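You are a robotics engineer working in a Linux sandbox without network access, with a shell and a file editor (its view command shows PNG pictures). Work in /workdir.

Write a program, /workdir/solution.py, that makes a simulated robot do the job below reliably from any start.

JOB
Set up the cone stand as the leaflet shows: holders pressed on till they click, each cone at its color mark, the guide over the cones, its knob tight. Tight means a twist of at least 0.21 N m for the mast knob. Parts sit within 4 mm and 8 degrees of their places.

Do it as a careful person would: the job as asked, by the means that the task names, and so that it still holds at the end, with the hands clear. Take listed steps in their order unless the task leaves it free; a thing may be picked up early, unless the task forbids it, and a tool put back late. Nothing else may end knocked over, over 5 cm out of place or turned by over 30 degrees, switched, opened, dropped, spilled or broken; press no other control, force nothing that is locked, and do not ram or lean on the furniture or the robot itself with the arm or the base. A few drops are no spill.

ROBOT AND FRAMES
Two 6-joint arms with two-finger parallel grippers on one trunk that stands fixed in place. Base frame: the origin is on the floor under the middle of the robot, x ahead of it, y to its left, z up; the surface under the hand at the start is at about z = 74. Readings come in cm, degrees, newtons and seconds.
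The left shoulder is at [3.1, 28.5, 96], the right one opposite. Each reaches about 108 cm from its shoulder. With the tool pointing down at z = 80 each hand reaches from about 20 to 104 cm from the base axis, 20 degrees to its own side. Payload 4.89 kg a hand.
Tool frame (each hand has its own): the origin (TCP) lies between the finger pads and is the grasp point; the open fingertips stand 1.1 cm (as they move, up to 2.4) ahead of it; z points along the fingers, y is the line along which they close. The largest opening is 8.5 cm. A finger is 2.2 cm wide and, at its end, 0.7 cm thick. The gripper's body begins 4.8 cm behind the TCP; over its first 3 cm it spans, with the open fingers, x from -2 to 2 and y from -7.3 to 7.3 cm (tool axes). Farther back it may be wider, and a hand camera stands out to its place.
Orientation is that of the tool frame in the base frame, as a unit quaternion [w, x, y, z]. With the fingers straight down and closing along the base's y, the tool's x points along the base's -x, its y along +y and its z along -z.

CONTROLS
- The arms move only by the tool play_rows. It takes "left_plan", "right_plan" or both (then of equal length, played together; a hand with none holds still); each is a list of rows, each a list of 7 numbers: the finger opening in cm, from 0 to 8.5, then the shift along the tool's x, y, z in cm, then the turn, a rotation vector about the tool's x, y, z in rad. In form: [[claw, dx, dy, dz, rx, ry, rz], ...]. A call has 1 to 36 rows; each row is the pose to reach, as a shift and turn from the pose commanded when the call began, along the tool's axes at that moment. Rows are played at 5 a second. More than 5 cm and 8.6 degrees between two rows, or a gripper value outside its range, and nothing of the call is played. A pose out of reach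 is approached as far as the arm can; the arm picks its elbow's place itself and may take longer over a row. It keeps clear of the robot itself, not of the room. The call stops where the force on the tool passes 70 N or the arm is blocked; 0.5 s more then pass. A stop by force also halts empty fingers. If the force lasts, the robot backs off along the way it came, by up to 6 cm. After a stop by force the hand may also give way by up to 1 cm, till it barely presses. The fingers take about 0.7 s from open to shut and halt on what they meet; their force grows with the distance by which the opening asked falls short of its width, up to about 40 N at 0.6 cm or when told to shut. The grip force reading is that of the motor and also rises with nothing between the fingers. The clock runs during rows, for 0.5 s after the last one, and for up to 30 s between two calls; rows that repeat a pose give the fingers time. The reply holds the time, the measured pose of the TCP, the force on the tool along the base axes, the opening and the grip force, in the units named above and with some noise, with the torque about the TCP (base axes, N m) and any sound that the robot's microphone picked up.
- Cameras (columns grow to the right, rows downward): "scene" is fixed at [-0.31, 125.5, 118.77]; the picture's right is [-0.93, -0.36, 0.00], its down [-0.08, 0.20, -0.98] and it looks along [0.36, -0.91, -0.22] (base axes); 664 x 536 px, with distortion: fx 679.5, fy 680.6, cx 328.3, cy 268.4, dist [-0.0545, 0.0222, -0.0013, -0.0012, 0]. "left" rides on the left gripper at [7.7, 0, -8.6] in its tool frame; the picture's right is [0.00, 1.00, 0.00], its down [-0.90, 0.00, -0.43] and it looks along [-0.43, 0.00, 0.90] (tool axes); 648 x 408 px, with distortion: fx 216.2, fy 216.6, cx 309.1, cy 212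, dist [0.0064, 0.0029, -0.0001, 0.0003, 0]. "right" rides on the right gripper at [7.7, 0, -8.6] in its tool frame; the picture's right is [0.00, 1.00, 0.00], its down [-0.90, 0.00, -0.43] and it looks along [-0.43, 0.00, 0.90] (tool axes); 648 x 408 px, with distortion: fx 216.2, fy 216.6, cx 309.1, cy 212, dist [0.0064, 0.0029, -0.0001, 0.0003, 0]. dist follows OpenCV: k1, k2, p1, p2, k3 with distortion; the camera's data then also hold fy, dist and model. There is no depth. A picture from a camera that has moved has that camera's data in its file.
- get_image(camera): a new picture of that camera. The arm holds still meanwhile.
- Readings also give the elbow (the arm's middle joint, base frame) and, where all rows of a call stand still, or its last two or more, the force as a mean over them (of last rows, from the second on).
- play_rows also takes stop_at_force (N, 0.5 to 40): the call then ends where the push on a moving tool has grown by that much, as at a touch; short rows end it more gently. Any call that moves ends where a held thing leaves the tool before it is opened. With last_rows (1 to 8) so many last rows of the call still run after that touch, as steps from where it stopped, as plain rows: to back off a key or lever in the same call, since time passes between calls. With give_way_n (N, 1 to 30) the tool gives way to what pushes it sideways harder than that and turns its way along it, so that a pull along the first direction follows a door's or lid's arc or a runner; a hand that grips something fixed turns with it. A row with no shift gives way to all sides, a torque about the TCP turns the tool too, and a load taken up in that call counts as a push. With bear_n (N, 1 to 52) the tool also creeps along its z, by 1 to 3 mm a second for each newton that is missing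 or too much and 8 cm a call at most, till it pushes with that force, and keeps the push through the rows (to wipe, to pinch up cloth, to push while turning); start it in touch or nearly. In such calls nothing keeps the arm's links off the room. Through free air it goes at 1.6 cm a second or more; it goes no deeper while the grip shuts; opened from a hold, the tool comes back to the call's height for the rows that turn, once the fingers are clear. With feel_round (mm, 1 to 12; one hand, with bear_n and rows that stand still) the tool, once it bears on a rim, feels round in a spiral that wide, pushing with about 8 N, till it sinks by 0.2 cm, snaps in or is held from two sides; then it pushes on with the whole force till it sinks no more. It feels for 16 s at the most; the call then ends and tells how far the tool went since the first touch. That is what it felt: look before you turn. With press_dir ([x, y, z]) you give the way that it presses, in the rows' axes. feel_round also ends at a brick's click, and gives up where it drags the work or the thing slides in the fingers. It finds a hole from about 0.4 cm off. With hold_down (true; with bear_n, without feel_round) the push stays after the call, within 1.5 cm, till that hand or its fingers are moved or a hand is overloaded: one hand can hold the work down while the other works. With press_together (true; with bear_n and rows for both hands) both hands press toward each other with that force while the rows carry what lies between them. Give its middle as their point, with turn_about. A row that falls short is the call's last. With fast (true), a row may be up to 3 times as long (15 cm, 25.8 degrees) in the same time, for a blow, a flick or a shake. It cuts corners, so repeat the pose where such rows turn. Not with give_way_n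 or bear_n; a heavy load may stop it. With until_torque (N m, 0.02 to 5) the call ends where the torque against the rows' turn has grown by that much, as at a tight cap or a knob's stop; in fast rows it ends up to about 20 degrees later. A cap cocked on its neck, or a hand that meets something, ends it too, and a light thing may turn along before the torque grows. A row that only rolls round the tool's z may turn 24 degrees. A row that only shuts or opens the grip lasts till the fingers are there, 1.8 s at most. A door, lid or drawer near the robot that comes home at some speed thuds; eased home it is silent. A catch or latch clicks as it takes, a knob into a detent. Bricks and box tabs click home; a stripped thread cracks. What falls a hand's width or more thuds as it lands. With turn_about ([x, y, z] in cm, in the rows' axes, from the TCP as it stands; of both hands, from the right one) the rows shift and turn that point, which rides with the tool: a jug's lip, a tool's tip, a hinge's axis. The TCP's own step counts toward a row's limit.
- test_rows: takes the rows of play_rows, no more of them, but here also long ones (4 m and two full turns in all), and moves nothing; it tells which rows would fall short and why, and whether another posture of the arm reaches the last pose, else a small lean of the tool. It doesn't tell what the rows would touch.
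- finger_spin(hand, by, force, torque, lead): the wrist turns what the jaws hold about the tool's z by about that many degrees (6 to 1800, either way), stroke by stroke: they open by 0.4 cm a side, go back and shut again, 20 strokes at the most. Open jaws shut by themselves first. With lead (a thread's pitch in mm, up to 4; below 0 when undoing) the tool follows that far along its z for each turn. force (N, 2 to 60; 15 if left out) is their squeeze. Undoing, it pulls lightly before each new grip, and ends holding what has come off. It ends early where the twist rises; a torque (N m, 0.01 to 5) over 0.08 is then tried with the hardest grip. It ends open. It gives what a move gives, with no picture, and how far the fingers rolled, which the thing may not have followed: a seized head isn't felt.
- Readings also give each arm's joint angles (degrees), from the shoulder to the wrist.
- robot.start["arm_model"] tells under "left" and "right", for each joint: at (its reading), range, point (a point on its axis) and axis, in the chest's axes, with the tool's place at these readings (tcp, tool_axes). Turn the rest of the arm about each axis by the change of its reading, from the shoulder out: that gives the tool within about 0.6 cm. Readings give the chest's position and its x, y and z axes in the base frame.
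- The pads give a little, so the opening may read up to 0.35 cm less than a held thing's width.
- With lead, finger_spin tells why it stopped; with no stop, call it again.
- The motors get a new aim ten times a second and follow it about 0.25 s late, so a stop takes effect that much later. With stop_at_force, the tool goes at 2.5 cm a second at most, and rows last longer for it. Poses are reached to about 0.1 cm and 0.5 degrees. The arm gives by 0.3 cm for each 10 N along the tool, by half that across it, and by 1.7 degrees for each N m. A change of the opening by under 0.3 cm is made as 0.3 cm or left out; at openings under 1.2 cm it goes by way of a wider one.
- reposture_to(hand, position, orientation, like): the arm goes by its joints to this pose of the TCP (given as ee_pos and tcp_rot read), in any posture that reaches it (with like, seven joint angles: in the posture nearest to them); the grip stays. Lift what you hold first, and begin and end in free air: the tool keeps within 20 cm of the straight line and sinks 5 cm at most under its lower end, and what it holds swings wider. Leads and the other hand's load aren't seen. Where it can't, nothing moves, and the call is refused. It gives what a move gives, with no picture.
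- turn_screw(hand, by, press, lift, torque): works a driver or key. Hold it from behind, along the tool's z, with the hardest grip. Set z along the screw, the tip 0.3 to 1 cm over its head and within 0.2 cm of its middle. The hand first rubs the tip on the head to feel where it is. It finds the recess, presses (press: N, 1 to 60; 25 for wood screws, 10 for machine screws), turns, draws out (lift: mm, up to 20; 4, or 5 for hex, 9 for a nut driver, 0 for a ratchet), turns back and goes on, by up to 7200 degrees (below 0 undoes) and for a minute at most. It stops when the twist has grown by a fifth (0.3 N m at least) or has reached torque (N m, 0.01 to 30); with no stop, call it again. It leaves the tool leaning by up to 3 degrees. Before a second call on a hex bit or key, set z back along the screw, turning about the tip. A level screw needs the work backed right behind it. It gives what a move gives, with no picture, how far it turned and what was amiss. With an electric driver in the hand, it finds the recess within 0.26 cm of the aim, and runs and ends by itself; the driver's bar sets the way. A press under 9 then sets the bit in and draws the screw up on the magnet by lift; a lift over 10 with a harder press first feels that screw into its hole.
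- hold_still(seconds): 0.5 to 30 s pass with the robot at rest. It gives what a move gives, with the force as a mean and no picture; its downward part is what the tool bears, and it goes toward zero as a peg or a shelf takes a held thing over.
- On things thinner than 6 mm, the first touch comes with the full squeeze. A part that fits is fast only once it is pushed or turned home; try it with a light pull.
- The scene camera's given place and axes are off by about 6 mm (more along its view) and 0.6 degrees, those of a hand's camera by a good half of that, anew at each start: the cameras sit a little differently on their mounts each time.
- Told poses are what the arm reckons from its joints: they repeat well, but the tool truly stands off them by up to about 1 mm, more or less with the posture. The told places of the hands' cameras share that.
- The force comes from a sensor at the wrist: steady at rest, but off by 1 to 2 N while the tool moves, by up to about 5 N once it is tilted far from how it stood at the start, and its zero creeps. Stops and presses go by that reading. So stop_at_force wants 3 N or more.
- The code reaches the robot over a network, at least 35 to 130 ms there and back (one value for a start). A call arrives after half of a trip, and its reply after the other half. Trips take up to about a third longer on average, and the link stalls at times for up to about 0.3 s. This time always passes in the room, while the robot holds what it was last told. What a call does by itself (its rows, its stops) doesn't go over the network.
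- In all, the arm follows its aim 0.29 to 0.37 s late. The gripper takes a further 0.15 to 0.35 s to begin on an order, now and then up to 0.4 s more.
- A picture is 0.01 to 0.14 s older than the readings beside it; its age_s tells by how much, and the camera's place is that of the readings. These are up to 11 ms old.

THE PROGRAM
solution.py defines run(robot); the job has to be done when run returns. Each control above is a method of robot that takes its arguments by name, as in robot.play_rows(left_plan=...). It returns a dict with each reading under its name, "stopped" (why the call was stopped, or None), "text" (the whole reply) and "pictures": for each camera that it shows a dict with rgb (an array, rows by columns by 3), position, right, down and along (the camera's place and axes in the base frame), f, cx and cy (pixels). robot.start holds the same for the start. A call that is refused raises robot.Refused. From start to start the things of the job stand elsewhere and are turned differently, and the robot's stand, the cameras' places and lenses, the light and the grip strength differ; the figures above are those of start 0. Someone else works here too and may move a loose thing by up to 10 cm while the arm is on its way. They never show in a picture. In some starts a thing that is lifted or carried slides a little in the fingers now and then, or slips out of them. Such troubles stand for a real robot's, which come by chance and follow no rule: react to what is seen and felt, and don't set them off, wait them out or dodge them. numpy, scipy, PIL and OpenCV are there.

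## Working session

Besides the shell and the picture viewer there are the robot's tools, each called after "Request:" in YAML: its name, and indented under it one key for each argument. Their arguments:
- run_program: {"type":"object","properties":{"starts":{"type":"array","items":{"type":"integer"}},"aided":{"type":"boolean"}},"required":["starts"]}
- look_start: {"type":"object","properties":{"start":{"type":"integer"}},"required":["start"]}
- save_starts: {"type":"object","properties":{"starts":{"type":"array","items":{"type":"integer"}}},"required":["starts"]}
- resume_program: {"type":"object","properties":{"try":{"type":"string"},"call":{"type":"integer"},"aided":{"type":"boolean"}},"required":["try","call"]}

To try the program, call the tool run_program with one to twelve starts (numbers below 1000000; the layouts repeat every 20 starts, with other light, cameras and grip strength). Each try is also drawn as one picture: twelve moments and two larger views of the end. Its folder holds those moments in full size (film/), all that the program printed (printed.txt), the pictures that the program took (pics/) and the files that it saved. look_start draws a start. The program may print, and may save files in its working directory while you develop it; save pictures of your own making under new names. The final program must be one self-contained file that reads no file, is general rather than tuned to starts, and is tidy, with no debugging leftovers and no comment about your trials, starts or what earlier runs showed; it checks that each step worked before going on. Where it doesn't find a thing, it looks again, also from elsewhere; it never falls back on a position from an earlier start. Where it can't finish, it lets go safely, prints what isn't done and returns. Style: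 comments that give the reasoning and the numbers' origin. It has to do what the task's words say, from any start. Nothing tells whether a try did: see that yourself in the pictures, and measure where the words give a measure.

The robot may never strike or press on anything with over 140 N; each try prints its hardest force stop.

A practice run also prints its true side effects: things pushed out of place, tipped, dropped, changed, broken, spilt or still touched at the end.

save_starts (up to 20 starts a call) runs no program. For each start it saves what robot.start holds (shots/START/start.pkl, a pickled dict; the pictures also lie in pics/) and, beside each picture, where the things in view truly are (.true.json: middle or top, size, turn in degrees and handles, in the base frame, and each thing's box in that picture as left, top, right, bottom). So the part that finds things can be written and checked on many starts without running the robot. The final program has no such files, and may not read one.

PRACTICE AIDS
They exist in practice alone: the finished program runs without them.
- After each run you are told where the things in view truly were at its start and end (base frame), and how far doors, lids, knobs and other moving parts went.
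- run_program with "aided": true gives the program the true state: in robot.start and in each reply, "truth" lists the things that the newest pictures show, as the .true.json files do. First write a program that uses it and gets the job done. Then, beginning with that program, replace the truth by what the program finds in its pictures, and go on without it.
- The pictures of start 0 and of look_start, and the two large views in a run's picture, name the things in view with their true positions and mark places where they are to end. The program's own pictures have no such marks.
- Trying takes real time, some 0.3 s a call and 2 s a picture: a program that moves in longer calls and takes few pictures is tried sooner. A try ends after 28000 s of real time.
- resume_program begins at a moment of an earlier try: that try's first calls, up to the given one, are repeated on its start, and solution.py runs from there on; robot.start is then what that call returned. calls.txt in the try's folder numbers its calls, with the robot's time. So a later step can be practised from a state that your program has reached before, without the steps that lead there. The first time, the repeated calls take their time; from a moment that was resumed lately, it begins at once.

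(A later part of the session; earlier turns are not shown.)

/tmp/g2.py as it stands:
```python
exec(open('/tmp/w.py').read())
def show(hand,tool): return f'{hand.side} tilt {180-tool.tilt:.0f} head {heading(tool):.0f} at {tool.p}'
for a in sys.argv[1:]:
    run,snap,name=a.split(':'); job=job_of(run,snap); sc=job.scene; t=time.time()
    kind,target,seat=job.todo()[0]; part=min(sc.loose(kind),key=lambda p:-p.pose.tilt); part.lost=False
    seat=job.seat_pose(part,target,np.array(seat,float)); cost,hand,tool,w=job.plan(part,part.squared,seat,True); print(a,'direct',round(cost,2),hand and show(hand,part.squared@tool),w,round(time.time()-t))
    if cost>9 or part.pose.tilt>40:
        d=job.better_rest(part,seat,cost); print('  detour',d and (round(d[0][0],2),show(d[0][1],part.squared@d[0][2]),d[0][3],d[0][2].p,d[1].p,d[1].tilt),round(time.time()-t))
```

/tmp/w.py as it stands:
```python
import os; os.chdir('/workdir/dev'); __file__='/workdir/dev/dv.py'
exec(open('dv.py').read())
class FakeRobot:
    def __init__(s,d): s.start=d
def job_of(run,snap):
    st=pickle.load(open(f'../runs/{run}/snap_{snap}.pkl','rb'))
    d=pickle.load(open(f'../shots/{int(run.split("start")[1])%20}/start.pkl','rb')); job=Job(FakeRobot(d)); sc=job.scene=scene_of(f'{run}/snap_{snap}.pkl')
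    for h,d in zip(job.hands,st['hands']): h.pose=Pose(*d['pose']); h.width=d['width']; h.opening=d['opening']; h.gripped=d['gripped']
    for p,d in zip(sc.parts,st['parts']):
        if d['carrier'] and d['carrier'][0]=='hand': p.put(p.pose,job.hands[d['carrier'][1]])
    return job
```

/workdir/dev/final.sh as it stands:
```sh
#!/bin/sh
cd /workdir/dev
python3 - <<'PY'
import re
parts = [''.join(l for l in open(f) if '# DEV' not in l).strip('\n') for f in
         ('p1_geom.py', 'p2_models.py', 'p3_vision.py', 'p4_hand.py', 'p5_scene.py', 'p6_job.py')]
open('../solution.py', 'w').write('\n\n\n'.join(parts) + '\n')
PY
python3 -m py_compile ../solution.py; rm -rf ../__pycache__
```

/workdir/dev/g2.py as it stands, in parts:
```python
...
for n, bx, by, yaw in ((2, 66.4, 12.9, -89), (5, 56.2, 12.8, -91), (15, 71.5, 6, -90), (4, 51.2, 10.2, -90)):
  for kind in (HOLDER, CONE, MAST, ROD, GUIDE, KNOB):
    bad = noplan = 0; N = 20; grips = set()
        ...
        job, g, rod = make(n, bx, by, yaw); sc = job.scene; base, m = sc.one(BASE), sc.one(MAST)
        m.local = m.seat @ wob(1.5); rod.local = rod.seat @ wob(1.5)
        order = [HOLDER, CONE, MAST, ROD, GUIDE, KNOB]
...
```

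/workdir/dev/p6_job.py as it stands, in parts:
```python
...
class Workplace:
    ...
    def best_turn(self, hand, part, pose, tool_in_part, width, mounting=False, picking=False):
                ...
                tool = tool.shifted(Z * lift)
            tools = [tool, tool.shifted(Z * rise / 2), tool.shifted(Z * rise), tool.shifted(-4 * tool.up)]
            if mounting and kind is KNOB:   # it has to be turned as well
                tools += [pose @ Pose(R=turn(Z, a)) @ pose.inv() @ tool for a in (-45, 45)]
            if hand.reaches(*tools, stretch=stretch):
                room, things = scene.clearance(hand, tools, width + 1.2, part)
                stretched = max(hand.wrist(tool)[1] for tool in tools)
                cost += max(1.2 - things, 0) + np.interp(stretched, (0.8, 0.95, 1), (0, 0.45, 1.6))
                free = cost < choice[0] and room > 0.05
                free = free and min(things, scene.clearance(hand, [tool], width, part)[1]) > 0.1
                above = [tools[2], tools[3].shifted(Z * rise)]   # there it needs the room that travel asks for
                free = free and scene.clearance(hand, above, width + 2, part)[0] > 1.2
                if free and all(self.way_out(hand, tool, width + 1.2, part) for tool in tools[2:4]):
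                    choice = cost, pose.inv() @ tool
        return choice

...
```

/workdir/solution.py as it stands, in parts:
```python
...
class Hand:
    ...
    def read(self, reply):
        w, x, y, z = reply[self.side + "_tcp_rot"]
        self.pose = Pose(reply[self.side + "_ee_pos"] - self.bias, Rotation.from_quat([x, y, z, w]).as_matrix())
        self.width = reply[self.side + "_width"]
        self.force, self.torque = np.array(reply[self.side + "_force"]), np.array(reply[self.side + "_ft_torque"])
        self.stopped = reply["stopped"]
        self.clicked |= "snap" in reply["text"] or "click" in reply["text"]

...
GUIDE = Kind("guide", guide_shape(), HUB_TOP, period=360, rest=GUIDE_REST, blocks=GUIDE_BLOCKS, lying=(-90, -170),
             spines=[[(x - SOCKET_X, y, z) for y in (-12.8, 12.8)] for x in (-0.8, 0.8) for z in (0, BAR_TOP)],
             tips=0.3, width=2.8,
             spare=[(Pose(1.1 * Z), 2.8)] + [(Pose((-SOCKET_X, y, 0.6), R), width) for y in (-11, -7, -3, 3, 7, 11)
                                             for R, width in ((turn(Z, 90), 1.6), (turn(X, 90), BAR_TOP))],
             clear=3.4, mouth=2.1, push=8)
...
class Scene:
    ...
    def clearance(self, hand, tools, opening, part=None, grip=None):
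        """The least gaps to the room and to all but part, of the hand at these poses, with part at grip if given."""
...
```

```bash
cd /workdir; cp -r dev dev_bak9; python3 - <<'EOF'
p='dev/p6_job.py'; s=open(p).read()
old='''                free = cost < choice[0] and room > 0.05
                free = free and min(things, scene.clearance(hand, [tool], width, part)[1]) > 0.1
'''
new='''                free = cost < choice[0] and room > 0.05 and things > 0.1
                if not (mounting and kind is GUIDE):   # there the hub itself keeps the shut fingers off the rod
                    free = free and scene.clearance(hand, [tool], width, part)[1] > 0.1
'''
assert s.count(old)==1
open(p,'w').write(s.replace(old,new))
EOF
cd dev && ./final.sh; cd ..; diff solution.py final_v4.py; sed -i 's/for kind in (HOLDER, CONE, MAST, ROD, GUIDE, KNOB):/for kind in (GUIDE,):/; s/N = 20/N = 40/; s/wob(1.5)/wob(2.5, 3)/g' dev/g2.py; time python3 dev/g2.py /workdir/solution.py; rm -rf __pycache__ dev/__pycache__
```

```text
1582,1584c1582,1583
<                 free = cost < choice[0] and room > 0.05 and things > 0.1
<                 if not (mounting and kind is GUIDE):   # there the hub itself keeps the shut fingers off the rod
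<                     free = free and scene.clearance(hand, [tool], width, part)[1] > 0.1
---
>                 free = cost < choice[0] and room > 0.05
>                 free = free and min(things, scene.clearance(hand, [tool], width, part)[1]) > 0.1
2 guide no plan 0 refused in hand 0 of 40 [(np.float64(2.6), 0)]
5 guide no plan 0 refused in hand 0 of 40 [(np.float64(2.6), 0)]
15 guide no plan 0 refused in hand 0 of 40 [(np.float64(2.8), 10)]
4 guide no plan 0 refused in hand 0 of 40 [(np.float64(2.6), 0)]
real	1m8.814s
user	1m8.811s
sys	0m0.156s
```

```bash
cd /workdir; cp solution.py final_v5.py; grep -c DEV solution.py; awk 'length>120' solution.py | wc -l; grep -nE "open\(|pickle|truth|^import|^from" solution.py
```

```text
0
0
9:import itertools
10:from contextlib import suppress
11:from dataclasses import dataclass, replace
12:from functools import cached_property, lru_cache
14:import cv2
15:import numpy as np
16:from scipy.ndimage import gaussian_filter1d, minimum_filter
17:from scipy.spatial.transform import Rotation
```

Request:
run_program:
  starts: [242,245,235,230,231,232,233,234,237,239,240,244]

```text
start 242: the program ran to its end; ended at 875 s after 547 calls; force stops 0; side effects: none; picture: runs/058_start242/film.png
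truly, at the start (base frame, cm): cone stand base middle [72.9, 13.0, 78.7], turned -89.0 degrees; thread cone middle [72.1, 43.7, 80.6], turned -43.0 degrees; thread cone middle [58.7, 33.1, 80.6], turned -48.0 degrees; thread cone middle [70.2, 34.6, 80.6], turned 17.0 degrees; thread cone middle [59.9, 51.8, 80.6], turned -132.0 degrees; lower mast middle [77.2, -8.9, 81.9], turned -89.0 degrees; mast rod middle [77.3, -16.9, 82.7], turned -89.0 degrees; thread guide middle [57.3, 12.8, 77.0], turned -89.0 degrees; cone holder middle [57.7, -19.4, 77.1], turned -154.0 degrees; cone holder middle [52.6, -28.7, 77.1], turned -128.0 degrees; cone holder middle [68.7, -11.6, 77.1], turned 49.0 degrees; cone holder middle [71.2, -25.0, 77.1], turned -154.0 degrees; mast knob middle [58.8, -8.2, 75.8], turned -177.0 degrees; cone stand board middle [66.3, 12.9, 75.6], turned -89.0 degrees
truly, at the end (base frame, cm): cone stand base middle [72.9, 13.0, 78.7], turned -89.0 degrees; thread cone middle [70.9, 24.2, 82.7], turned -73.0 degrees; thread cone middle [71.0, 16.8, 82.7], turned -93.0 degrees; thread cone middle [71.1, 9.2, 82.7], turned -28.0 degrees; thread cone middle [71.3, 1.7, 82.7], turned -132.0 degrees; lower mast middle [77.3, 13.1, 83.5], turned -89.0 degrees; mast rod middle [76.9, 13.1, 95.3], turned -89.0 degrees; thread guide middle [73.8, 13.1, 100.7], turned -90.0 degrees; cone holder middle [71.0, 16.7, 78.7], turned -179.0 degrees; cone holder middle [71.2, 1.7, 78.7], turned -158.0 degrees; cone holder middle [70.9, 24.2, 78.7], turned 71.0 degrees; cone holder middle [71.1, 9.2, 78.7], turned 176.0 degrees; mast knob middle [76.6, 13.1, 102.8], turned 166.0 degrees
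The stand is set up.

start 245: the program ran to its end; ended at 917 s after 526 calls; force stops 0; side effects: none; picture: runs/058_start245/film.png
truly, at the start (base frame, cm): cone stand base middle [62.8, 12.6, 78.7], turned -91.0 degrees; thread cone middle [65.3, 47.7, 80.6], turned 165.0 degrees; thread cone middle [44.6, 38.2, 80.6], turned 170.0 degrees; thread cone middle [59.6, 35.7, 80.6], turned -171.0 degrees; thread cone middle [55.3, 44.7, 80.6], turned -77.0 degrees; lower mast middle [66.3, -9.4, 81.9], turned -91.0 degrees; mast rod middle [66.2, -17.4, 82.7], turned -91.0 degrees; thread guide middle [47.2, 12.9, 77.0], turned -91.0 degrees; cone holder middle [41.6, -13.8, 77.1], turned -92.0 degrees; cone holder middle [47.9, -23.8, 77.1], turned 7.0 degrees; cone holder middle [50.8, -10.6, 77.1], turned -155.0 degrees; cone holder middle [58.6, -21.0, 77.1], turned 20.0 degrees; mast knob middle [43.2, -5.6, 75.8], turned 180.0 degrees; cone stand board middle [56.2, 12.8, 75.6], turned -91.0 degrees; cone stand leaflet middle [90.3, 14.9, 87.3], turned -90.0 degrees
truly, at the end (base frame, cm): cone stand base middle [62.8, 12.6, 78.7], turned -91.0 degrees; thread cone middle [61.1, 23.9, 82.7], turned -165.0 degrees; thread cone middle [61.0, 16.4, 82.7], turned -145.0 degrees; thread cone middle [60.8, 8.9, 82.7], turned -141.0 degrees; thread cone middle [60.7, 1.4, 82.7], turned -76.0 degrees; lower mast middle [67.2, 12.5, 83.5], turned -91.0 degrees; mast rod middle [66.8, 12.5, 95.3], turned -91.0 degrees; thread guide middle [63.7, 12.6, 100.7], turned -92.0 degrees; cone holder middle [61.0, 16.4, 78.7], turned -62.0 degrees; cone holder middle [60.8, 1.4, 78.7], turned 55.0 degrees; cone holder middle [61.1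, 23.9, 78.7], turned -146.0 degrees; cone holder middle [60.9, 9.0, 78.7], turned 20.0 degrees; mast knob middle [66.5, 12.6, 102.8], turned 162.0 degrees
Trouble with the holder: it was gone when the hand got there.
The stand is set up.

start 235: the program ran to its end; ended at 953 s after 535 calls; force stops 0; side effects: none; picture: runs/058_start235/film.png
truly, at the start (base frame, cm): cone stand base middle [78.0, 6.0, 78.7], turned -90.0 degrees; thread cone middle [77.6, 46.5, 80.6], turned 52.0 degrees; thread cone middle [60.7, 30.4, 80.6], turned -168.0 degrees; thread cone middle [72.9, 28.1, 80.6], turned -176.0 degrees; thread cone middle [65.1, 46.9, 80.6], turned 71.0 degrees; lower mast middle [82.0, -16.0, 81.9], turned -90.0 degrees; mast rod middle [82.0, -24.0, 82.7], turned -90.0 degrees; thread guide middle [62.5, 6.0, 77.0], turned -90.0 degrees; cone holder middle [66.4, -20.8, 77.1], turned 72.0 degrees; cone holder middle [59.2, -34.8, 77.1], turned -101.0 degrees; cone holder middle [75.2, -21.6, 77.1], turned -152.0 degrees; cone holder middle [75.6, -31.5, 77.1], turned -50.0 degrees; mast knob middle [69.4, -13.0, 75.8], turned -19.0 degrees; cone stand board middle [71.5, 6.0, 75.6], turned -90.0 degrees
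truly, at the end (base frame, cm): cone stand base middle [78.0, 6.0, 78.7], turned -90.0 degrees; thread cone middle [76.2, 17.3, 82.7], turned 22.0 degrees; thread cone middle [76.2, 9.8, 82.7], turned -138.0 degrees; thread cone middle [76.1, 2.3, 82.7], turned -131.0 degrees; thread cone middle [76.2, -5.3, 82.7], turned 71.0 degrees; lower mast middle [82.5, 6.0, 83.5], turned -90.0 degrees; mast rod middle [82.1, 6.0, 95.3], turned -90.0 degrees; thread guide middle [78.9, 6.1, 100.7], turned -91.0 degrees; cone holder middle [76.2, 9.8, 78.7], turned 87.0 degrees; cone holder middle [76.2, -5.2, 78.7], turned -61.0 degrees; cone holder middle [76.2, 17.3, 78.7], turned -120.0 degrees; cone holder middle [76.2, 2.2, 78.7], turned -18.0 degrees; mast knob middle [81.7, 6.0, 102.8], turned -48.0 degrees
Trouble with the rod: stopped in row 4 (right hand): the held thing left the tool.
The stand is set up.

start 230: the program ran to its end; ended at 893 s after 516 calls; force stops 0; side effects: none; picture: runs/058_start230/film.png
truly, at the start (base frame, cm): cone stand base middle [77.7, -0.1, 78.7], turned -90.0 degrees; thread cone middle [74.7, 34.3, 80.6], turned -145.0 degrees; thread cone middle [61.0, 21.0, 80.6], turned -131.0 degrees; thread cone middle [71.1, 25.0, 80.6], turned 3.0 degrees; thread cone middle [62.8, 35.7, 80.6], turned 58.0 degrees; lower mast middle [81.8, -22.1, 81.9], turned -90.0 degrees; mast rod middle [81.8, -30.1, 82.7], turned -90.0 degrees; thread guide middle [62.1, -0.2, 77.0], turned -90.0 degrees; cone holder middle [58.1, -26.3, 77.1], turned 7.0 degrees; cone holder middle [61.8, -37.5, 77.1], turned -169.0 degrees; cone holder middle [73.5, -29.9, 77.1], turned 47.0 degrees; cone holder middle [76.8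, -41.0, 77.1], turned 170.0 degrees; mast knob middle [66.8, -21.6, 75.8], turned -91.0 degrees; cone stand board middle [71.1, -0.1, 75.6], turned -90.0 degrees
truly, at the end (base frame, cm): cone stand base middle [77.7, -0.1, 78.7], turned -90.0 degrees; thread cone middle [75.8, 11.1, 82.7], turned 171.0 degrees; thread cone middle [75.9, 3.7, 82.7], turned -161.0 degrees; thread cone middle [75.9, -3.9, 82.7], turned -43.0 degrees; thread cone middle [75.9, -11.3, 82.7], turned 58.0 degrees; lower mast middle [82.1, -0.1, 83.5], turned -90.0 degrees; mast rod middle [81.7, -0.1, 95.3], turned -90.0 degrees; thread guide middle [78.6, -0.1, 100.7], turned -90.0 degrees; cone holder middle [75.8, 3.7, 78.7], turned -24.0 degrees; cone holder middle [75.9, -3.9, 78.7], turned 161.0 degrees; cone holder middle [75.8, 11.2, 78.7], turned 41.0 degrees; cone holder middle [75.9, -11.4, 78.7], turned 140.0 degrees; mast knob middle [81.4, -0.1, 102.8], turned -73.0 degrees
The stand is set up.

start 231: the program ran to its end; ended at 57 s after 22 calls; force stops 0; side effects: none; picture: runs/058_start231/film.png
truly, at the start (base frame, cm): cone stand base middle [72.9, 5.4, 78.7], turned -90.0 degrees; thread cone middle [71.3, 46.2, 80.6], turned 179.0 degrees; thread cone middle [57.5, 26.3, 80.6], turned -36.0 degrees; thread cone middle [71.1, 29.5, 80.6], turned -104.0 degrees; thread cone middle [61.1, 38.3, 80.6], turned -120.0 degrees; lower mast middle [77.1, -16.6, 81.9], turned -90.0 degrees; mast rod middle [77.1, -24.6, 82.7], turned -90.0 degrees; thread guide middle [57.4, 5.2, 77.0], turned -90.0 degrees; cone holder middle [52.0, -14.9, 77.1], turned -73.0 degrees; cone holder middle [52.1, -28.4, 77.1], turned -130.0 degrees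; cone holder middle [61.4, -19.9, 77.1], turned 100.0 degrees; cone holder middle [64.2, -35.5, 77.1], turned -101.0 degrees; mast knob middle [59.0, -13.3, 75.8], turned 90.0 degrees; cone stand board middle [66.4, 5.3, 75.6], turned -90.0 degrees; cone stand leaflet middle [96.0, 20.0, 87.3], turned -85.0 degrees
truly, at the end (base frame, cm): cone stand base middle [72.9, 5.4, 78.7], turned -90.0 degrees; thread cone middle [71.3, 46.2, 80.6], turned 179.0 degrees; thread cone middle [57.5, 26.3, 80.6], turned -36.0 degrees; thread cone middle [71.1, 29.5, 80.6], turned -104.0 degrees; thread cone middle [61.1, 38.3, 80.6], turned -120.0 degrees; lower mast middle [77.1, -16.6, 81.9], turned -90.0 degrees; mast rod middle [77.1, -24.6, 82.7], turned -90.0 degrees; thread guide middle [57.4, 5.2, 77.0], turned -90.0 degrees; cone holder middle [52.0, -14.9, 77.1], turned -73.0 degrees; cone holder middle [52.1, -28.4, 77.1], turned -130.0 degrees; cone holder middle [61.4, -19.9, 77.1], turned 100.0 degrees; cone holder middle [64.2, -35.5, 77.1], turned -101.0 degrees; mast knob middle [59.0, -13.3, 75.8], turned 90.0 degrees
Stopping: the base and the guide weren't both found.
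Not in place: guide, cone, cone, cone, cone, mast, rod, holder, holder, holder, holder, knob

start 232: the program ran to its end; ended at 876 s after 538 calls; force stops 0; side effects: none; picture: runs/058_start232/film.png
truly, at the start (base frame, cm): cone stand base middle [63.1, 11.0, 78.7], turned -90.0 degrees; thread cone middle [63.8, 43.6, 80.6], turned -33.0 degrees; thread cone middle [49.8, 33.5, 80.6], turned -30.0 degrees; thread cone middle [61.6, 32.8, 80.6], turned 54.0 degrees; thread cone middle [52.2, 51.6, 80.6], turned -80.0 degrees; lower mast middle [67.0, -11.0, 81.9], turned -90.0 degrees; mast rod middle [67.0, -19.0, 82.7], turned -90.0 degrees; thread guide middle [47.5, 11.0, 77.0], turned -90.0 degrees; cone holder middle [43.1, -19.8, 77.1], turned -161.0 degrees; cone holder middle [48.5, -30.5, 77.1], turned 76.0 degrees; cone holder middle [58.8, -13.3, 77.1], turned 153.0 degrees; cone holder middle [62.2, -28.0, 77.1], turned 93.0 degrees; mast knob middle [43.8, -6.5, 75.8], turned -133.0 degrees; cone stand board middle [56.5, 11.0, 75.6], turned -90.0 degrees; cone stand leaflet middle [89.8, 1.7, 87.3], turned -85.0 degrees
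truly, at the end (base frame, cm): cone stand base middle [63.1, 11.0, 78.7], turned -90.0 degrees; thread cone middle [61.3, 22.2, 82.7], turned 12.0 degrees; thread cone middle [61.4, 14.8, 82.7], turned 15.0 degrees; thread cone middle [61.3, 7.3, 82.7], turned 24.0 degrees; thread cone middle [61.2, -0.3, 82.7], turned -81.0 degrees; lower mast middle [67.5, 11.0, 83.5], turned -90.0 degrees; mast rod middle [67.1, 11.0, 95.3], turned -90.0 degrees; thread guide middle [64.0, 11.0, 100.7], turned -91.0 degrees; cone holder middle [61.3, 14.8, 78.7], turned -131.0 degrees; cone holder middle [61.2, -0.2, 78.7], turned 44.0 degrees; cone holder middle [61.2, 22.2, 78.7], turned -178.0 degrees; cone holder middle [61.2, 7.3, 78.7], turned 47.0 degrees; mast knob middle [66.8, 11.0, 102.8], turned -147.0 degrees
The stand is set up.

start 233: the program ran to its end; ended at 1011 s after 580 calls; force stops 0; side effects: none; picture: runs/058_start233/film.png
truly, at the start (base frame, cm): cone stand base middle [72.7, 9.7, 78.7], turned -90.0 degrees; thread cone middle [70.2, 45.4, 80.6], turned -176.0 degrees; thread cone middle [56.9, 36.5, 80.6], turned -92.0 degrees; thread cone middle [69.0, 32.6, 80.6], turned -170.0 degrees; thread cone middle [59.7, 46.4, 80.6], turned -24.0 degrees; lower mast middle [76.8, -12.3, 81.9], turned -90.0 degrees; mast rod middle [76.9, -20.3, 82.7], turned -90.0 degrees; thread guide middle [57.2, 9.6, 77.0], turned -90.0 degrees; cone holder middle [52.6, -14.2, 77.1], turned -64.0 degrees; cone holder middle [54.4, -27.6, 77.1], turned 57.0 degrees; cone holder middle [64.9, -12.6, 77.1], turned -96.0 degrees; cone holder middle [69.7, -30.0, 77.1], turned 103.0 degrees; mast knob middle [58.8, -8.9, 75.8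], turned 90.0 degrees; cone stand board middle [66.2, 9.6, 75.6], turned -90.0 degrees; cone stand leaflet middle [99.8, 16.3, 87.3], turned -81.0 degrees
truly, at the end (base frame, cm): cone stand base middle [72.7, 9.6, 78.7], turned -90.0 degrees; thread cone middle [70.8, 20.8, 82.7], turned 138.0 degrees; thread cone middle [70.9, 13.4, 82.7], turned -62.0 degrees; thread cone middle [71.0, 5.9, 82.7], turned -142.0 degrees; thread cone middle [71.0, -1.6, 82.7], turned -25.0 degrees; lower mast middle [77.1, 9.6, 83.5], turned -90.0 degrees; mast rod middle [76.7, 9.6, 95.3], turned -90.0 degrees; thread guide middle [73.6, 9.6, 100.7], turned -90.0 degrees; cone holder middle [70.8, 13.3, 78.7], turned -41.0 degrees; cone holder middle [70.9, -1.6, 78.7], turned 11.0 degrees; cone holder middle [70.8, 20.9, 78.7], turned -104.0 degrees; cone holder middle [70.9, 5.9, 78.7], turned 75.0 degrees; mast knob middle [76.4, 9.6, 102.8], turned 75.0 degrees
Trouble with the cone: stopped in row 6 (left hand): the held thing left the tool.
The stand is set up.

start 234: the program ran to its end; ended at 873 s after 513 calls; force stops 0; side effects: none; picture: runs/058_start234/film.png
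truly, at the start (base frame, cm): cone stand base middle [62.8, -6.5, 78.7], turned -90.0 degrees; thread cone middle [63.8, 27.5, 80.6], turned 15.0 degrees; thread cone middle [43.7, 21.7, 80.6], turned 28.0 degrees; thread cone middle [59.2, 16.5, 80.6], turned -170.0 degrees; thread cone middle [54.4, 25.6, 80.6], turned -68.0 degrees; lower mast middle [66.9, -28.5, 81.9], turned -90.0 degrees; mast rod middle [66.9, -36.5, 82.7], turned -90.0 degrees; thread guide middle [47.3, -6.5, 77.0], turned -90.0 degrees; cone holder middle [42.0, -33.5, 77.1], turned 97.0 degrees; cone holder middle [43.3, -44.6, 77.1], turned -32.0 degrees; cone holder middle [53.5, -35.4, 77.1], turned 118.0 degrees; cone holder middle [62.7, -44.0, 77.1], turned -35.0 degrees; mast knob middle [41.7, -26.5, 75.8], turned 174.0 degrees; cone stand board middle [56.3, -6.5, 75.6], turned -90.0 degrees; cone stand leaflet middle [86.2, -11.9, 87.3], turned -87.0 degrees
truly, at the end (base frame, cm): cone stand base middle [62.8, -6.5, 78.7], turned -90.0 degrees; thread cone middle [61.0, 4.7, 82.7], turned -29.0 degrees; thread cone middle [61.0, -2.8, 82.7], turned 5.0 degrees; thread cone middle [61.0, -10.3, 82.7], turned 154.0 degrees; thread cone middle [61.0, -17.8, 82.7], turned -69.0 degrees; lower mast middle [67.2, -6.5, 83.5], turned -90.0 degrees; mast rod middle [66.8, -6.4, 95.3], turned -90.0 degrees; thread guide middle [63.7, -6.4, 100.7], turned -90.0 degrees; cone holder middle [61.0, -2.7, 78.8], turned 69.0 degrees; cone holder middle [61.0, -17.7, 78.7], turned -64.0 degrees; cone holder middle [61.0, 4.8, 78.7], turned 118.0 degrees; cone holder middle [61.0, -10.2, 78.7], turned -80.0 degrees; mast knob middle [66.5, -6.4, 102.8], turned 160.0 degrees
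The stand is set up.

start 237: the program ran to its end; ended at 914 s after 529 calls; force stops 0; side effects: none; picture: runs/058_start237/film.png
truly, at the start (base frame, cm): cone stand base middle [68.4, 11.0, 78.7], turned -90.0 degrees; thread cone middle [70.4, 48.8, 80.6], turned 25.0 degrees; thread cone middle [50.9, 34.7, 80.6], turned -105.0 degrees; thread cone middle [69.6, 37.9, 80.6], turned -59.0 degrees; thread cone middle [54.3, 48.0, 80.6], turned -76.0 degrees; lower mast middle [72.5, -11.0, 81.9], turned -90.0 degrees; mast rod middle [72.5, -19.0, 82.7], turned -90.0 degrees; thread guide middle [52.8, 10.9, 77.0], turned -90.0 degrees; cone holder middle [48.9, -15.3, 77.1], turned -11.0 degrees; cone holder middle [47.4, -30.2, 77.1], turned 177.0 degrees; cone holder middle [62.6, -12.8, 77.1], turned -167.0 degrees; cone holder middle [64.4, -29.5, 77.1], turned 178.0 degrees; mast knob middle [54.4, -7.6, 75.8], turned 90.0 degrees; cone stand board middle [61.8, 11.0, 75.6], turned -90.0 degrees; cone stand leaflet middle [90.9, 0.5, 87.3], turned -90.0 degrees
truly, at the end (base frame, cm): cone stand base middle [68.4, 11.0, 78.7], turned -90.0 degrees; thread cone middle [66.5, 22.2, 82.7], turned -20.0 degrees; thread cone middle [66.5, 14.6, 82.7], turned -150.0 degrees; thread cone middle [66.6, 7.2, 82.7], turned -104.0 degrees; thread cone middle [66.7, -0.2, 82.7], turned -76.0 degrees; lower mast middle [72.8, 11.0, 83.5], turned -90.0 degrees; mast rod middle [72.4, 11.0, 95.3], turned -90.0 degrees; thread guide middle [69.3, 11.0, 100.7], turned -91.0 degrees; cone holder middle [66.5, 14.7, 78.7], turned -41.0 degrees; cone holder middle [66.6, -0.3, 78.7], turned 148.0 degrees; cone holder middle [66.5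, 22.2, 78.7], turned -167.0 degrees; cone holder middle [66.5, 7.2, 78.7], turned -152.0 degrees; mast knob middle [72.1, 10.9, 102.8], turned 75.0 degrees
The stand is set up.

start 239: the program ran to its end; ended at 924 s after 510 calls; force stops 0; side effects: none; picture: runs/058_start239/film.png
truly, at the start (base frame, cm): cone stand base middle [77.6, -0.4, 78.7], turned -90.0 degrees; thread cone middle [76.9, 39.7, 80.6], turned 163.0 degrees; thread cone middle [61.9, 17.8, 80.6], turned -149.0 degrees; thread cone middle [76.8, 20.4, 80.6], turned -17.0 degrees; thread cone middle [68.8, 29.6, 80.6], turned -4.0 degrees; lower mast middle [81.6, -22.4, 81.9], turned -90.0 degrees; mast rod middle [81.6, -30.4, 82.7], turned -90.0 degrees; thread guide middle [62.1, -0.4, 77.0], turned -90.0 degrees; cone holder middle [58.0, -25.8, 77.1], turned -31.0 degrees; cone holder middle [65.1, -41.5, 77.1], turned -151.0 degrees; cone holder middle [70.6, -27.4, 77.1], turned 90.0 degrees; cone holder middle [78.1, -37.6, 77.1], turned 161.0 degrees; mast knob middle [69.0, -20.8, 75.8], turned 42.0 degrees; cone stand board middle [71.1, -0.4, 75.6], turned -90.0 degrees
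truly, at the end (base frame, cm): cone stand base middle [77.6, -0.4, 78.7], turned -90.0 degrees; thread cone middle [75.8, 10.8, 82.7], turned 133.0 degrees; thread cone middle [75.9, 3.3, 82.7], turned -119.0 degrees; thread cone middle [75.9, -4.2, 82.7], turned -47.0 degrees; thread cone middle [75.8, -11.5, 82.7], turned -5.0 degrees; lower mast middle [82.1, -0.4, 83.5], turned -90.0 degrees; mast rod middle [81.7, -0.4, 95.3], turned -90.0 degrees; thread guide middle [78.5, -0.4, 100.7], turned -91.0 degrees; cone holder middle [75.8, 3.4, 78.7], turned -1.0 degrees; cone holder middle [75.8, -11.6, 78.7], turned -180.0 degrees; cone holder middle [75.8, 10.9, 78.7], turned 90.0 degrees; cone holder middle [75.8, -4.1, 78.7], turned 161.0 degrees; mast knob middle [81.3, -0.5, 102.8], turned 42.0 degrees
The stand is set up.

start 240: the program ran to its end; ended at 869 s after 516 calls; force stops 0; side effects: none; picture: runs/058_start240/film.png
truly, at the start (base frame, cm): cone stand base middle [62.6, 6.7, 78.7], turned -90.0 degrees; thread cone middle [59.7, 44.8, 80.6], turned 145.0 degrees; thread cone middle [50.7, 28.5, 80.6], turned 177.0 degrees; thread cone middle [60.8, 30.3, 80.6], turned 144.0 degrees; thread cone middle [47.8, 43.5, 80.6], turned 114.0 degrees; lower mast middle [66.7, -15.3, 81.9], turned -90.0 degrees; mast rod middle [66.8, -23.3, 82.7], turned -90.0 degrees; thread guide middle [47.0, 6.6, 77.0], turned -90.0 degrees; cone holder middle [46.5, -26.9, 77.1], turned 90.0 degrees; cone holder middle [42.8, -34.9, 77.1], turned 17.0 degrees; cone holder middle [56.5, -16.1, 77.1], turned 45.0 degrees; cone holder middle [59.7, -30.9, 77.1], turned 136.0 degrees; mast knob middle [48.7, -11.9, 75.8],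 turned 90.0 degrees; cone stand board middle [56.0, 6.6, 75.6], turned -90.0 degrees; cone stand leaflet middle [86.6, 5.4, 87.3], turned -85.0 degrees
truly, at the end (base frame, cm): cone stand base middle [62.6, 6.7, 78.7], turned -90.0 degrees; thread cone middle [60.7, 17.9, 82.7], turned 100.0 degrees; thread cone middle [60.7, 10.4, 82.7], turned 132.0 degrees; thread cone middle [60.7, 2.9, 82.7], turned 99.0 degrees; thread cone middle [60.8, -4.6, 82.7], turned 111.0 degrees; lower mast middle [67.0, 6.7, 83.5], turned -90.0 degrees; mast rod middle [66.6, 6.7, 95.3], turned -90.0 degrees; thread guide middle [63.5, 6.7, 100.7], turned -90.0 degrees; cone holder middle [60.7, 10.4, 78.7], turned 135.0 degrees; cone holder middle [60.8, -4.5, 78.7], turned -13.0 degrees; cone holder middle [60.6, 18.0, 78.7], turned 45.0 degrees; cone holder middle [60.8, 2.9, 78.7], turned 107.0 degrees
The stand is set up.

start 244: the program ran to its end; ended at 879 s after 532 calls; force stops 0; side effects: none; picture: runs/058_start244/film.png
truly, at the start (base frame, cm): cone stand base middle [57.7, 10.3, 78.7], turned -90.0 degrees; thread cone middle [55.8, 51.4, 80.6], turned 18.0 degrees; thread cone middle [45.7, 29.7, 80.6], turned -100.0 degrees; thread cone middle [55.1, 32.6, 80.6], turned -152.0 degrees; thread cone middle [42.1, 41.0, 80.6], turned -151.0 degrees; lower mast middle [61.8, -11.7, 81.9], turned -90.0 degrees; mast rod middle [61.9, -19.7, 82.7], turned -90.0 degrees; thread guide middle [42.2, 10.2, 77.0], turned -90.0 degrees; cone holder middle [36.2, -18.3, 77.1], turned -63.0 degrees; cone holder middle [35.8, -26.3, 77.1], turned -41.0 degrees; cone holder middle [52.9, -9.9, 77.1], turned -41.0 degrees; cone holder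 middle [54.7, -24.7, 77.1], turned 8.0 degrees; mast knob middle [35.6, -7.2, 75.8], turned 54.0 degrees; cone stand leaflet middle [84.4, 15.3, 87.3], turned -95.0 degrees; yellow t-shirt middle [85.9, 61.5, 77.6], its own corners (two of the hem, then the upper outer ends) [[85.5, 69.4, 74.5], [86.3, 62.2, 74.5], [76.1, 56.6, 74.5], [93.6, 67.0, 74.5]], the middle of its top edge [83.6, 53.1, 74.9], 21% lying open; laundry tray middle [85.0, 61.8, 77.7], turned 180.0 degrees
truly, at the end (base frame, cm): cone stand base middle [57.7, 10.3, 78.7], turned -90.0 degrees; thread cone middle [55.9, 21.5, 82.7], turned 48.0 degrees; thread cone middle [55.9, 14.1, 82.7], turned -145.0 degrees; thread cone middle [55.9, 6.6, 82.7], turned 163.0 degrees; thread cone middle [56.0, -1.0, 82.7], turned -151.0 degrees; lower mast middle [62.2, 10.3, 83.5], turned -90.0 degrees; mast rod middle [61.8, 10.3, 95.3], turned -90.0 degrees; thread guide middle [58.6, 10.3, 100.7], turned -91.0 degrees; cone holder middle [55.9, 14.0, 78.7], turned -95.0 degrees; cone holder middle [56.0, -1.0, 78.7], turned -67.0 degrees; cone holder middle [55.8, 21.6, 78.7], turned -37.0 degrees; cone holder middle [55.9, 6.6, 78.7], turned -23.0 degrees; mast knob middle [61.4, 10.2, 102.8], turned 41.0 degrees
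The stand is set up.
```

```bash
cd /workdir; ls runs/058_start231/pics | grep png; python3 -c "
from PIL import Image, ImageDraw
import glob
fs=[f for f in sorted(glob.glob('runs/058_start231/pics/*.png')) if 'scene' not in f]
w,h=648,408
o=Image.new('RGB',(3*w,((len(fs)+2)//3)*h))
for i,f in enumerate(fs):
    im=Image.open(f).convert('RGB'); ImageDraw.Draw(im).text((5,5),f,fill=(255,255,0))
    o.paste(im,((i%3)*w,(i//3)*h))
o.save('/tmp/f231.png')
"; sed -n 1175,1334p solution.py; cat dev/rp.py | head -60
```

```text
000_left.png
000_right.png
000_scene.png
003_left.png
004_right.png
010_left.png
014_left.png
018_left.png
022_left.png

    def find_leaflet(self, views):
        """Knowing its true place frees the strip of table behind the board, where a fallen part may lie."""
        ways = [Pose((0, 0, -BOARD_THICK), turn(Z, a) @ turn(Y, 27)) for a in range(-16, 17, 2)]
        guesses = search(LEAFLET, ways, self.board @ (24, 0, 0), (5, 14), views)
        guesses = (pose for pose in guesses if (self.board.inv() @ pose.p)[0] > BOARD_HALF[0] + 2)   # not the rim
        poses = [fit(LEAFLET, Belief(pose, (1, 1, 0.05, 0.05, 1, 2)), views) for pose in itertools.islice(guesses, 3)]
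        score, pose = best([(agreement(LEAFLET, pose, views), pose) for pose in poses])
        if score > GOOD:
            self.room[-1] = LEAFLET, pose

    def with_riders(self, part):
        """The part's kind, with all that rides on it joined to the shape."""
        stack = [other for other in self.parts if part in other.stack()]
        if len(stack) == 1:
            return part.kind
        shape = Shape()
        for other in stack:
            shape.join(other.kind.shape, part.pose.inv() @ other.pose)
        return replace(part.kind, shape=shape)

    def shows(self, part, views):
        """Whether the pictures would show enough of the part, if it is where it was."""
        screens = [(other.kind.shape, other.pose) for other in self.known() if other is not part]
        return sum(view.shows(view.edges(part.kind.shape, part.pose)[:, :3], screens).sum() for view in views) >= ENOUGH

    def refine(self, kind, guess, views, but=None):
        """(agreement, pose) of a loose part. One view tells only its place on the board; several tell a tilt too."""
        play = 0.5 if kind in (MAST, ROD) else 0.05   # these two stand loosely in their blocks
        screens, guesses, fits = self.screens(but), [guess], []
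        if len(views) > 1:
            pose = fit(kind.shape, Belief(guess, ROUGHLY, pivot=Z * kind.top / 2), views, screens)
            fits.append((agreement(kind.shape, pose, views, screens) - 0.06, pose))   # level, unless clearly not
            heights = self.ground(pose @ kind.shape.hull[kind.shape.hull[:, 2] < 0.01], kind, but)
            height = heights[np.abs(heights - pose.p[2]).argmin()]
            may_stand = pose.tilt < 40 and abs(height - pose.p[2]) < 2
            guesses = [Pose((*pose.p[:2], height), turn(Z, pose.yaw))] if may_stand else []
        for guess in guesses:
            pose = fit(kind.shape, Belief(guess, (1, 1, 0.02, play, play, 4)), views, screens)
            fits.append((agreement(kind.shape, pose, views, screens), pose))
        return best(fits)

    def verify(self, kind, guesses, views, count, but=None):
        """(agreement, pose) of those of the first few guesses that look like a part of that kind and could rest so."""
        slack = 1.8 if kind is GUIDE else 0.5   # a guess at its roll may be 15 degrees off, and its hub stands out by 7
        guesses = (pose for pose in guesses if self.could_rest(kind, pose, but, slack))
        found, screens = [], self.screens(but)
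        for score, pose in (self.refine(kind, guess, views, but) for guess in itertools.islice(guesses, count)):
            if score <= FAINT or not self.could_rest(kind, pose, but):
                continue
            if not kind.period:
                # A rim seen edge-on fits any straight edge in the room, the better the less shows of the rest.
                # A real round part has edges all round, and in several pictures.
                if weakest_agreement(kind.shape, pose, views, screens) < 0.3:
                    continue
                score *= min(sightings(kind.shape, pose, views, screens) / (0.8 * min(len(views), 3)), 1)
            missed = sum(kind is seen and flat(pose.p - place) < 1.5 for seen, place in self.mirages)
            found.append((score - 0.2 * missed, pose))
        return found

    def guesses(self, kind, doubt, middle, half, views):
        """Poses within half of the middle in which a part may have come to rest, likeliest first."""
        def unexplained(points):
            near = (np.abs(points - middle)[:, :2] < np.add(half, 8)).all(1) & (points[:, 2] < self.ceiling())
            return near & (gap(points, self.room + self.screens()) > 0.35)

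        if kind.spines and doubt and len(views) > 1:
            edges = itertools.islice(straight_edges(views, unexplained), *((0, 12) if doubt == 1 else (12, 40)))
            return search_along(kind.shape, kind.spines, edges, views, self.screens())
        ways = [Pose(R=self.board.R) @ way for way in resting_ways(kind, doubt)]
        if not ways:
            return ()
        settle = self.settler(kind, middle, half, doubt == 2) if kind.period < 360 else None
        return search(kind.shape, ways, np.append(middle[:2], self.board.p[2]), half, views, self.screens(), settle)

    def take_stock(self, kinds, regions, doubts=3, enough=SURE):
        """Looks for the lost parts of these kinds; a region is (middle, half, views). Tells whether all were found.

        A fit is accepted at once if it is sure, or agrees enough in the usual way of resting; else only
        after the rarer ways have given no better one. The base has faint edges, and nothing looks like it.
        """
        found = {kind: [] for kind in kinds}
        for doubt, kind in itertools.product(range(doubts + 1), kinds):
            lost = [part for part in self.all(kind) if part.lost]
            for region in regions if lost and doubt < doubts else ():
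                whole, views = self.with_riders(lost[0]), region[2]
                poses = self.verify(whole, self.guesses(whole, doubt, *region), views, 2 * len(lost) + 3 + 4 * doubt)
                found[kind] += [(score, pose, views) for score, pose in poses]
            for score, pose, views in sorted(found[kind], key=lambda item: -item[0]):
                least = FAIR if doubt == doubts else 0.5 if kind is BASE else SURE if doubt else enough
                if lost and score > least and self.could_rest(kind, pose):
                    self.place(lost.pop(), pose, views)
        return not any(part.lost for part in self.parts if part.kind in kinds)

    def place(self, part, pose, views):
        part.put(pose)
        part.seat = None
        part.trust = 0.15 if pose.tilt < 5 and not part.home else 0.01   # the parts are laid out the right way up
        self.check_ends(part, views)
        if part.kind is CONE:
            flank = [turn(Z, a) @ (3.05 - 0.095 * z, 0, z) for a in range(0, 360, 20) for z in (4, 6, 8)]
            part.colour = colour_at(pose @ flank, views, self.screens(), part.colour)
        elif part.kind.blocks and part.kind not in self.blocks:
            self.blocks[part.kind] = part.kind.blocks, pose

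    def track(self, part, views):
        """Measures a loose part at or near its last place; returns the agreement."""
        kind = self.with_riders(part)
        score, pose = self.refine(kind, part.pose, views, part)
        if score < GOOD:
            guesses = search(kind.shape, [Pose(R=part.pose.R)], part.pose.p, (1.5, 1.5), views, self.screens(part))
            nearby = self.verify(kind, guesses, views, 2, part)
            score, pose = best([(score, pose)] + [(other - 0.05, at) for other, at in nearby])
        if kind is KNOB and len(views) > 1:   # its outline is nearly a ball's, so a fit can settle at a wrong tilt
            middle = pose @ (0, 0, kind.top / 2)
            other, at = best(self.refine(kind, Pose(middle - R[:, 2] * kind.top / 2, R), views, part) for R in TILTS)
            if other > score + 0.04 and 15 < angle(at.up, pose.up) < 165:
                score, pose, part.trust = other, at, 0.01
        if score > FAINT:
            part.put(pose)
            if not self.check_ends(part, views):
                part.put(self.refine(kind, part.pose, views, part)[1])
        return score

    def check_ends(self, part, views):
        """Turns the part's pose over once the pictures speak for that; tells whether it was the right way up."""
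        kind, screens = part.kind, self.screens(part)
        other = part.pose @ Pose(Z * kind.top, turn(Y, 180))
        if kind is GUIDE:   # its bar looks the same on its back, and with the hub on the other side
            bar = Pose((-SOCKET_X, 0, BAR_TOP / 2))
            guesses = [part.pose] + [part.pose @ bar @ Pose(R=turn(axis, 180)) @ bar.inv() for axis in (X, Y, Z)]
            poses = [fit(kind.shape, Belief(pose, ROUGHLY), views, screens, (12, 9, *REACHES)) for pose in guesses]
            scores = [agreement(kind.shape, pose, views, screens) for pose in poses]
            part.trust += scores[0] - max(scores[1:])
            other = poses[1 + np.argmax(scores[1:])]
        for view, z in itertools.product(views, (0, kind.top)) if kind.bore else ():
            height, least, *radii = kind.bore
            points = part.pose @ [turn(Z, a) @ (radius, 0, z) for radius in radii for a in range(0, 360, 90)]
            normal, ray = part.pose.up * (1 if z else -1), view.camera.p - points.mean(0)
            if unit(ray) @ normal > 0.35 and view.shows(points + 0.1 * normal, screens).all():
                within, outside = np.log(view.sample(view.project(points)[None])[0].mean(1) + 5).reshape(2, -1)
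                hole = np.clip(np.median(outside - within) - least, -0.25, 0.25)   # in logarithms of the brightness
                part.trust += (hole if z == height else -hole) * (20 * ray @ normal / (ray @ ray)) ** 2
        right = part.trust > -0.01
        if not right:
            part.put(other)
            part.trust = -part.trust
        return right

    def miss(self, part):
        """Notes that a loose part isn't where it seemed to be."""
        self.mirages.append((part.kind, part.pose.p))
        part.lose()


# ---------------------------------------------------------------- moving the hands and the parts

HOVER = 0.4 * Z   # a part may be let go this far over the board, if the fingertips touch first


# offline replay of a recorded run's pictures
exec(open('/tmp/w.py').read())
import io, contextlib
def pics_of(run):
    fs=sorted(glob.glob(f'/workdir/runs/{run}/pics/*.json'),key=lambda f:int(os.path.basename(f).split('_')[0]))
    return [f for f in fs if not os.path.basename(f).startswith('000') and 'true' not in f and 'scene' not in f]
def pic(f):
    p=json.load(open(f)); p['rgb']=cv2.imread(f[:-5]+'.png')[:,:,::-1]; return p
class Stop(Exception): pass
def survey_of(run):
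    n=int(run.split('start')[1]); d=pickle.load(open(f'/workdir/shots/{n}/start.pkl','rb'))
    job=Job(FakeRobot(d)); files=pics_of(run); got={}
    def play(self,tools,**k): self.pose=tools[-1]; self.stopped=None
    def look(self):
        f=files.pop(0); assert self.side in f,(f,self.side)
        self.picture=pic(f); self.pose=(camera_pose(self.picture)@self.eye.inv()).shifted(-self.bias)
        v=self.view_from(self.pose); v.file=f; v.tool=self.pose; v.no=int(os.path.basename(f).split('_')[0]); return v
    Hand.play,Hand.look=play,look
    ts=Scene.take_stock
    def stock(self,kinds,regions,*a,**k):
        if kinds is KIT: got['r']=regions; raise Stop
        return ts(self,kinds,regions,*a,**k)
    Scene.take_stock=stock
    try: job.survey()
    except Stop: pass
    Scene.take_stock=ts; sc=job.scene; pp=lambda p:(p.p,p.R)
    st=dict(board=pp(sc.board),leaflet=sc.room[-1][0] is LEAFLET and pp(sc.room[-1][1]),base=pp(sc.one(BASE).pose),guide=pp(sc.one(GUIDE).pose),
        regions=[(m,h,[(v.file,pp(v.told),pp(v.told.inv()@v.camera),pp(v.tool)) for v in vs]) for m,h,vs in got['r']],
        hands=[(pp(h.eye),pp(h.mount),h.bias) for h in job.hands],rest=files)
    pickle.dump(st,open(f'/tmp/sv/{run}.pkl','wb'))
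def view_of(f,told,mount,tool,width=8.5):
    v=View(pic(f),Pose(*told),Pose(*mount),(gripper_shape(width),Pose(*tool))); v.no=int(os.path.basename(f).split('_')[0]); v.tag=''; return v
def later_view(run,no,width=8.5):
    st=pickle.load(open(f'/tmp/sv/{run}.pkl','rb')); f=[f for f in st['rest'] if int(os.path.basename(f).split('_')[0])==no][0]
    eye,mount,bias=st['hands'][int('right' in f)]; told=camera_pose(json.load(open(f))).shifted(-bias); tool=told@Pose(*eye).inv()
    return view_of(f,(told.p,told.R),mount,(tool.p,tool.R),width)
def cached(run):
    st=pickle.load(open(f'/tmp/sv/{run}.pkl','rb')); sc=Scene(Pose(*st['board']))
    if st['leaflet']: sc.room[-1]=LEAFLET,Pose(*st['leaflet'])
    sc.one(BASE).put(Pose(*st['base'])); sc.one(GUIDE).put(Pose(*st['guide'])); sc.blocks[GUIDE]=GUIDE.blocks,Pose(*st['guide'])
    return sc,[(m,h,[view_of(*v) for v in vs]) for m,h,vs in st['regions']]
RUNS='051_start201 051_start206 051_start207 051_start216 051_start218 046_start106 046_start107 048_start116 048_start118 048_start121 048_start126 048_start127 049_start141 049_start138 049_start158'.split()
TRUE={1:(61.9,-41.1,76.9),6:(63.7,-47.4,76.8),7:(66.5,-31.8,76.9),16:(54.0,-23.1,76.8),18:(54.8,-8.1,75.5)}
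```

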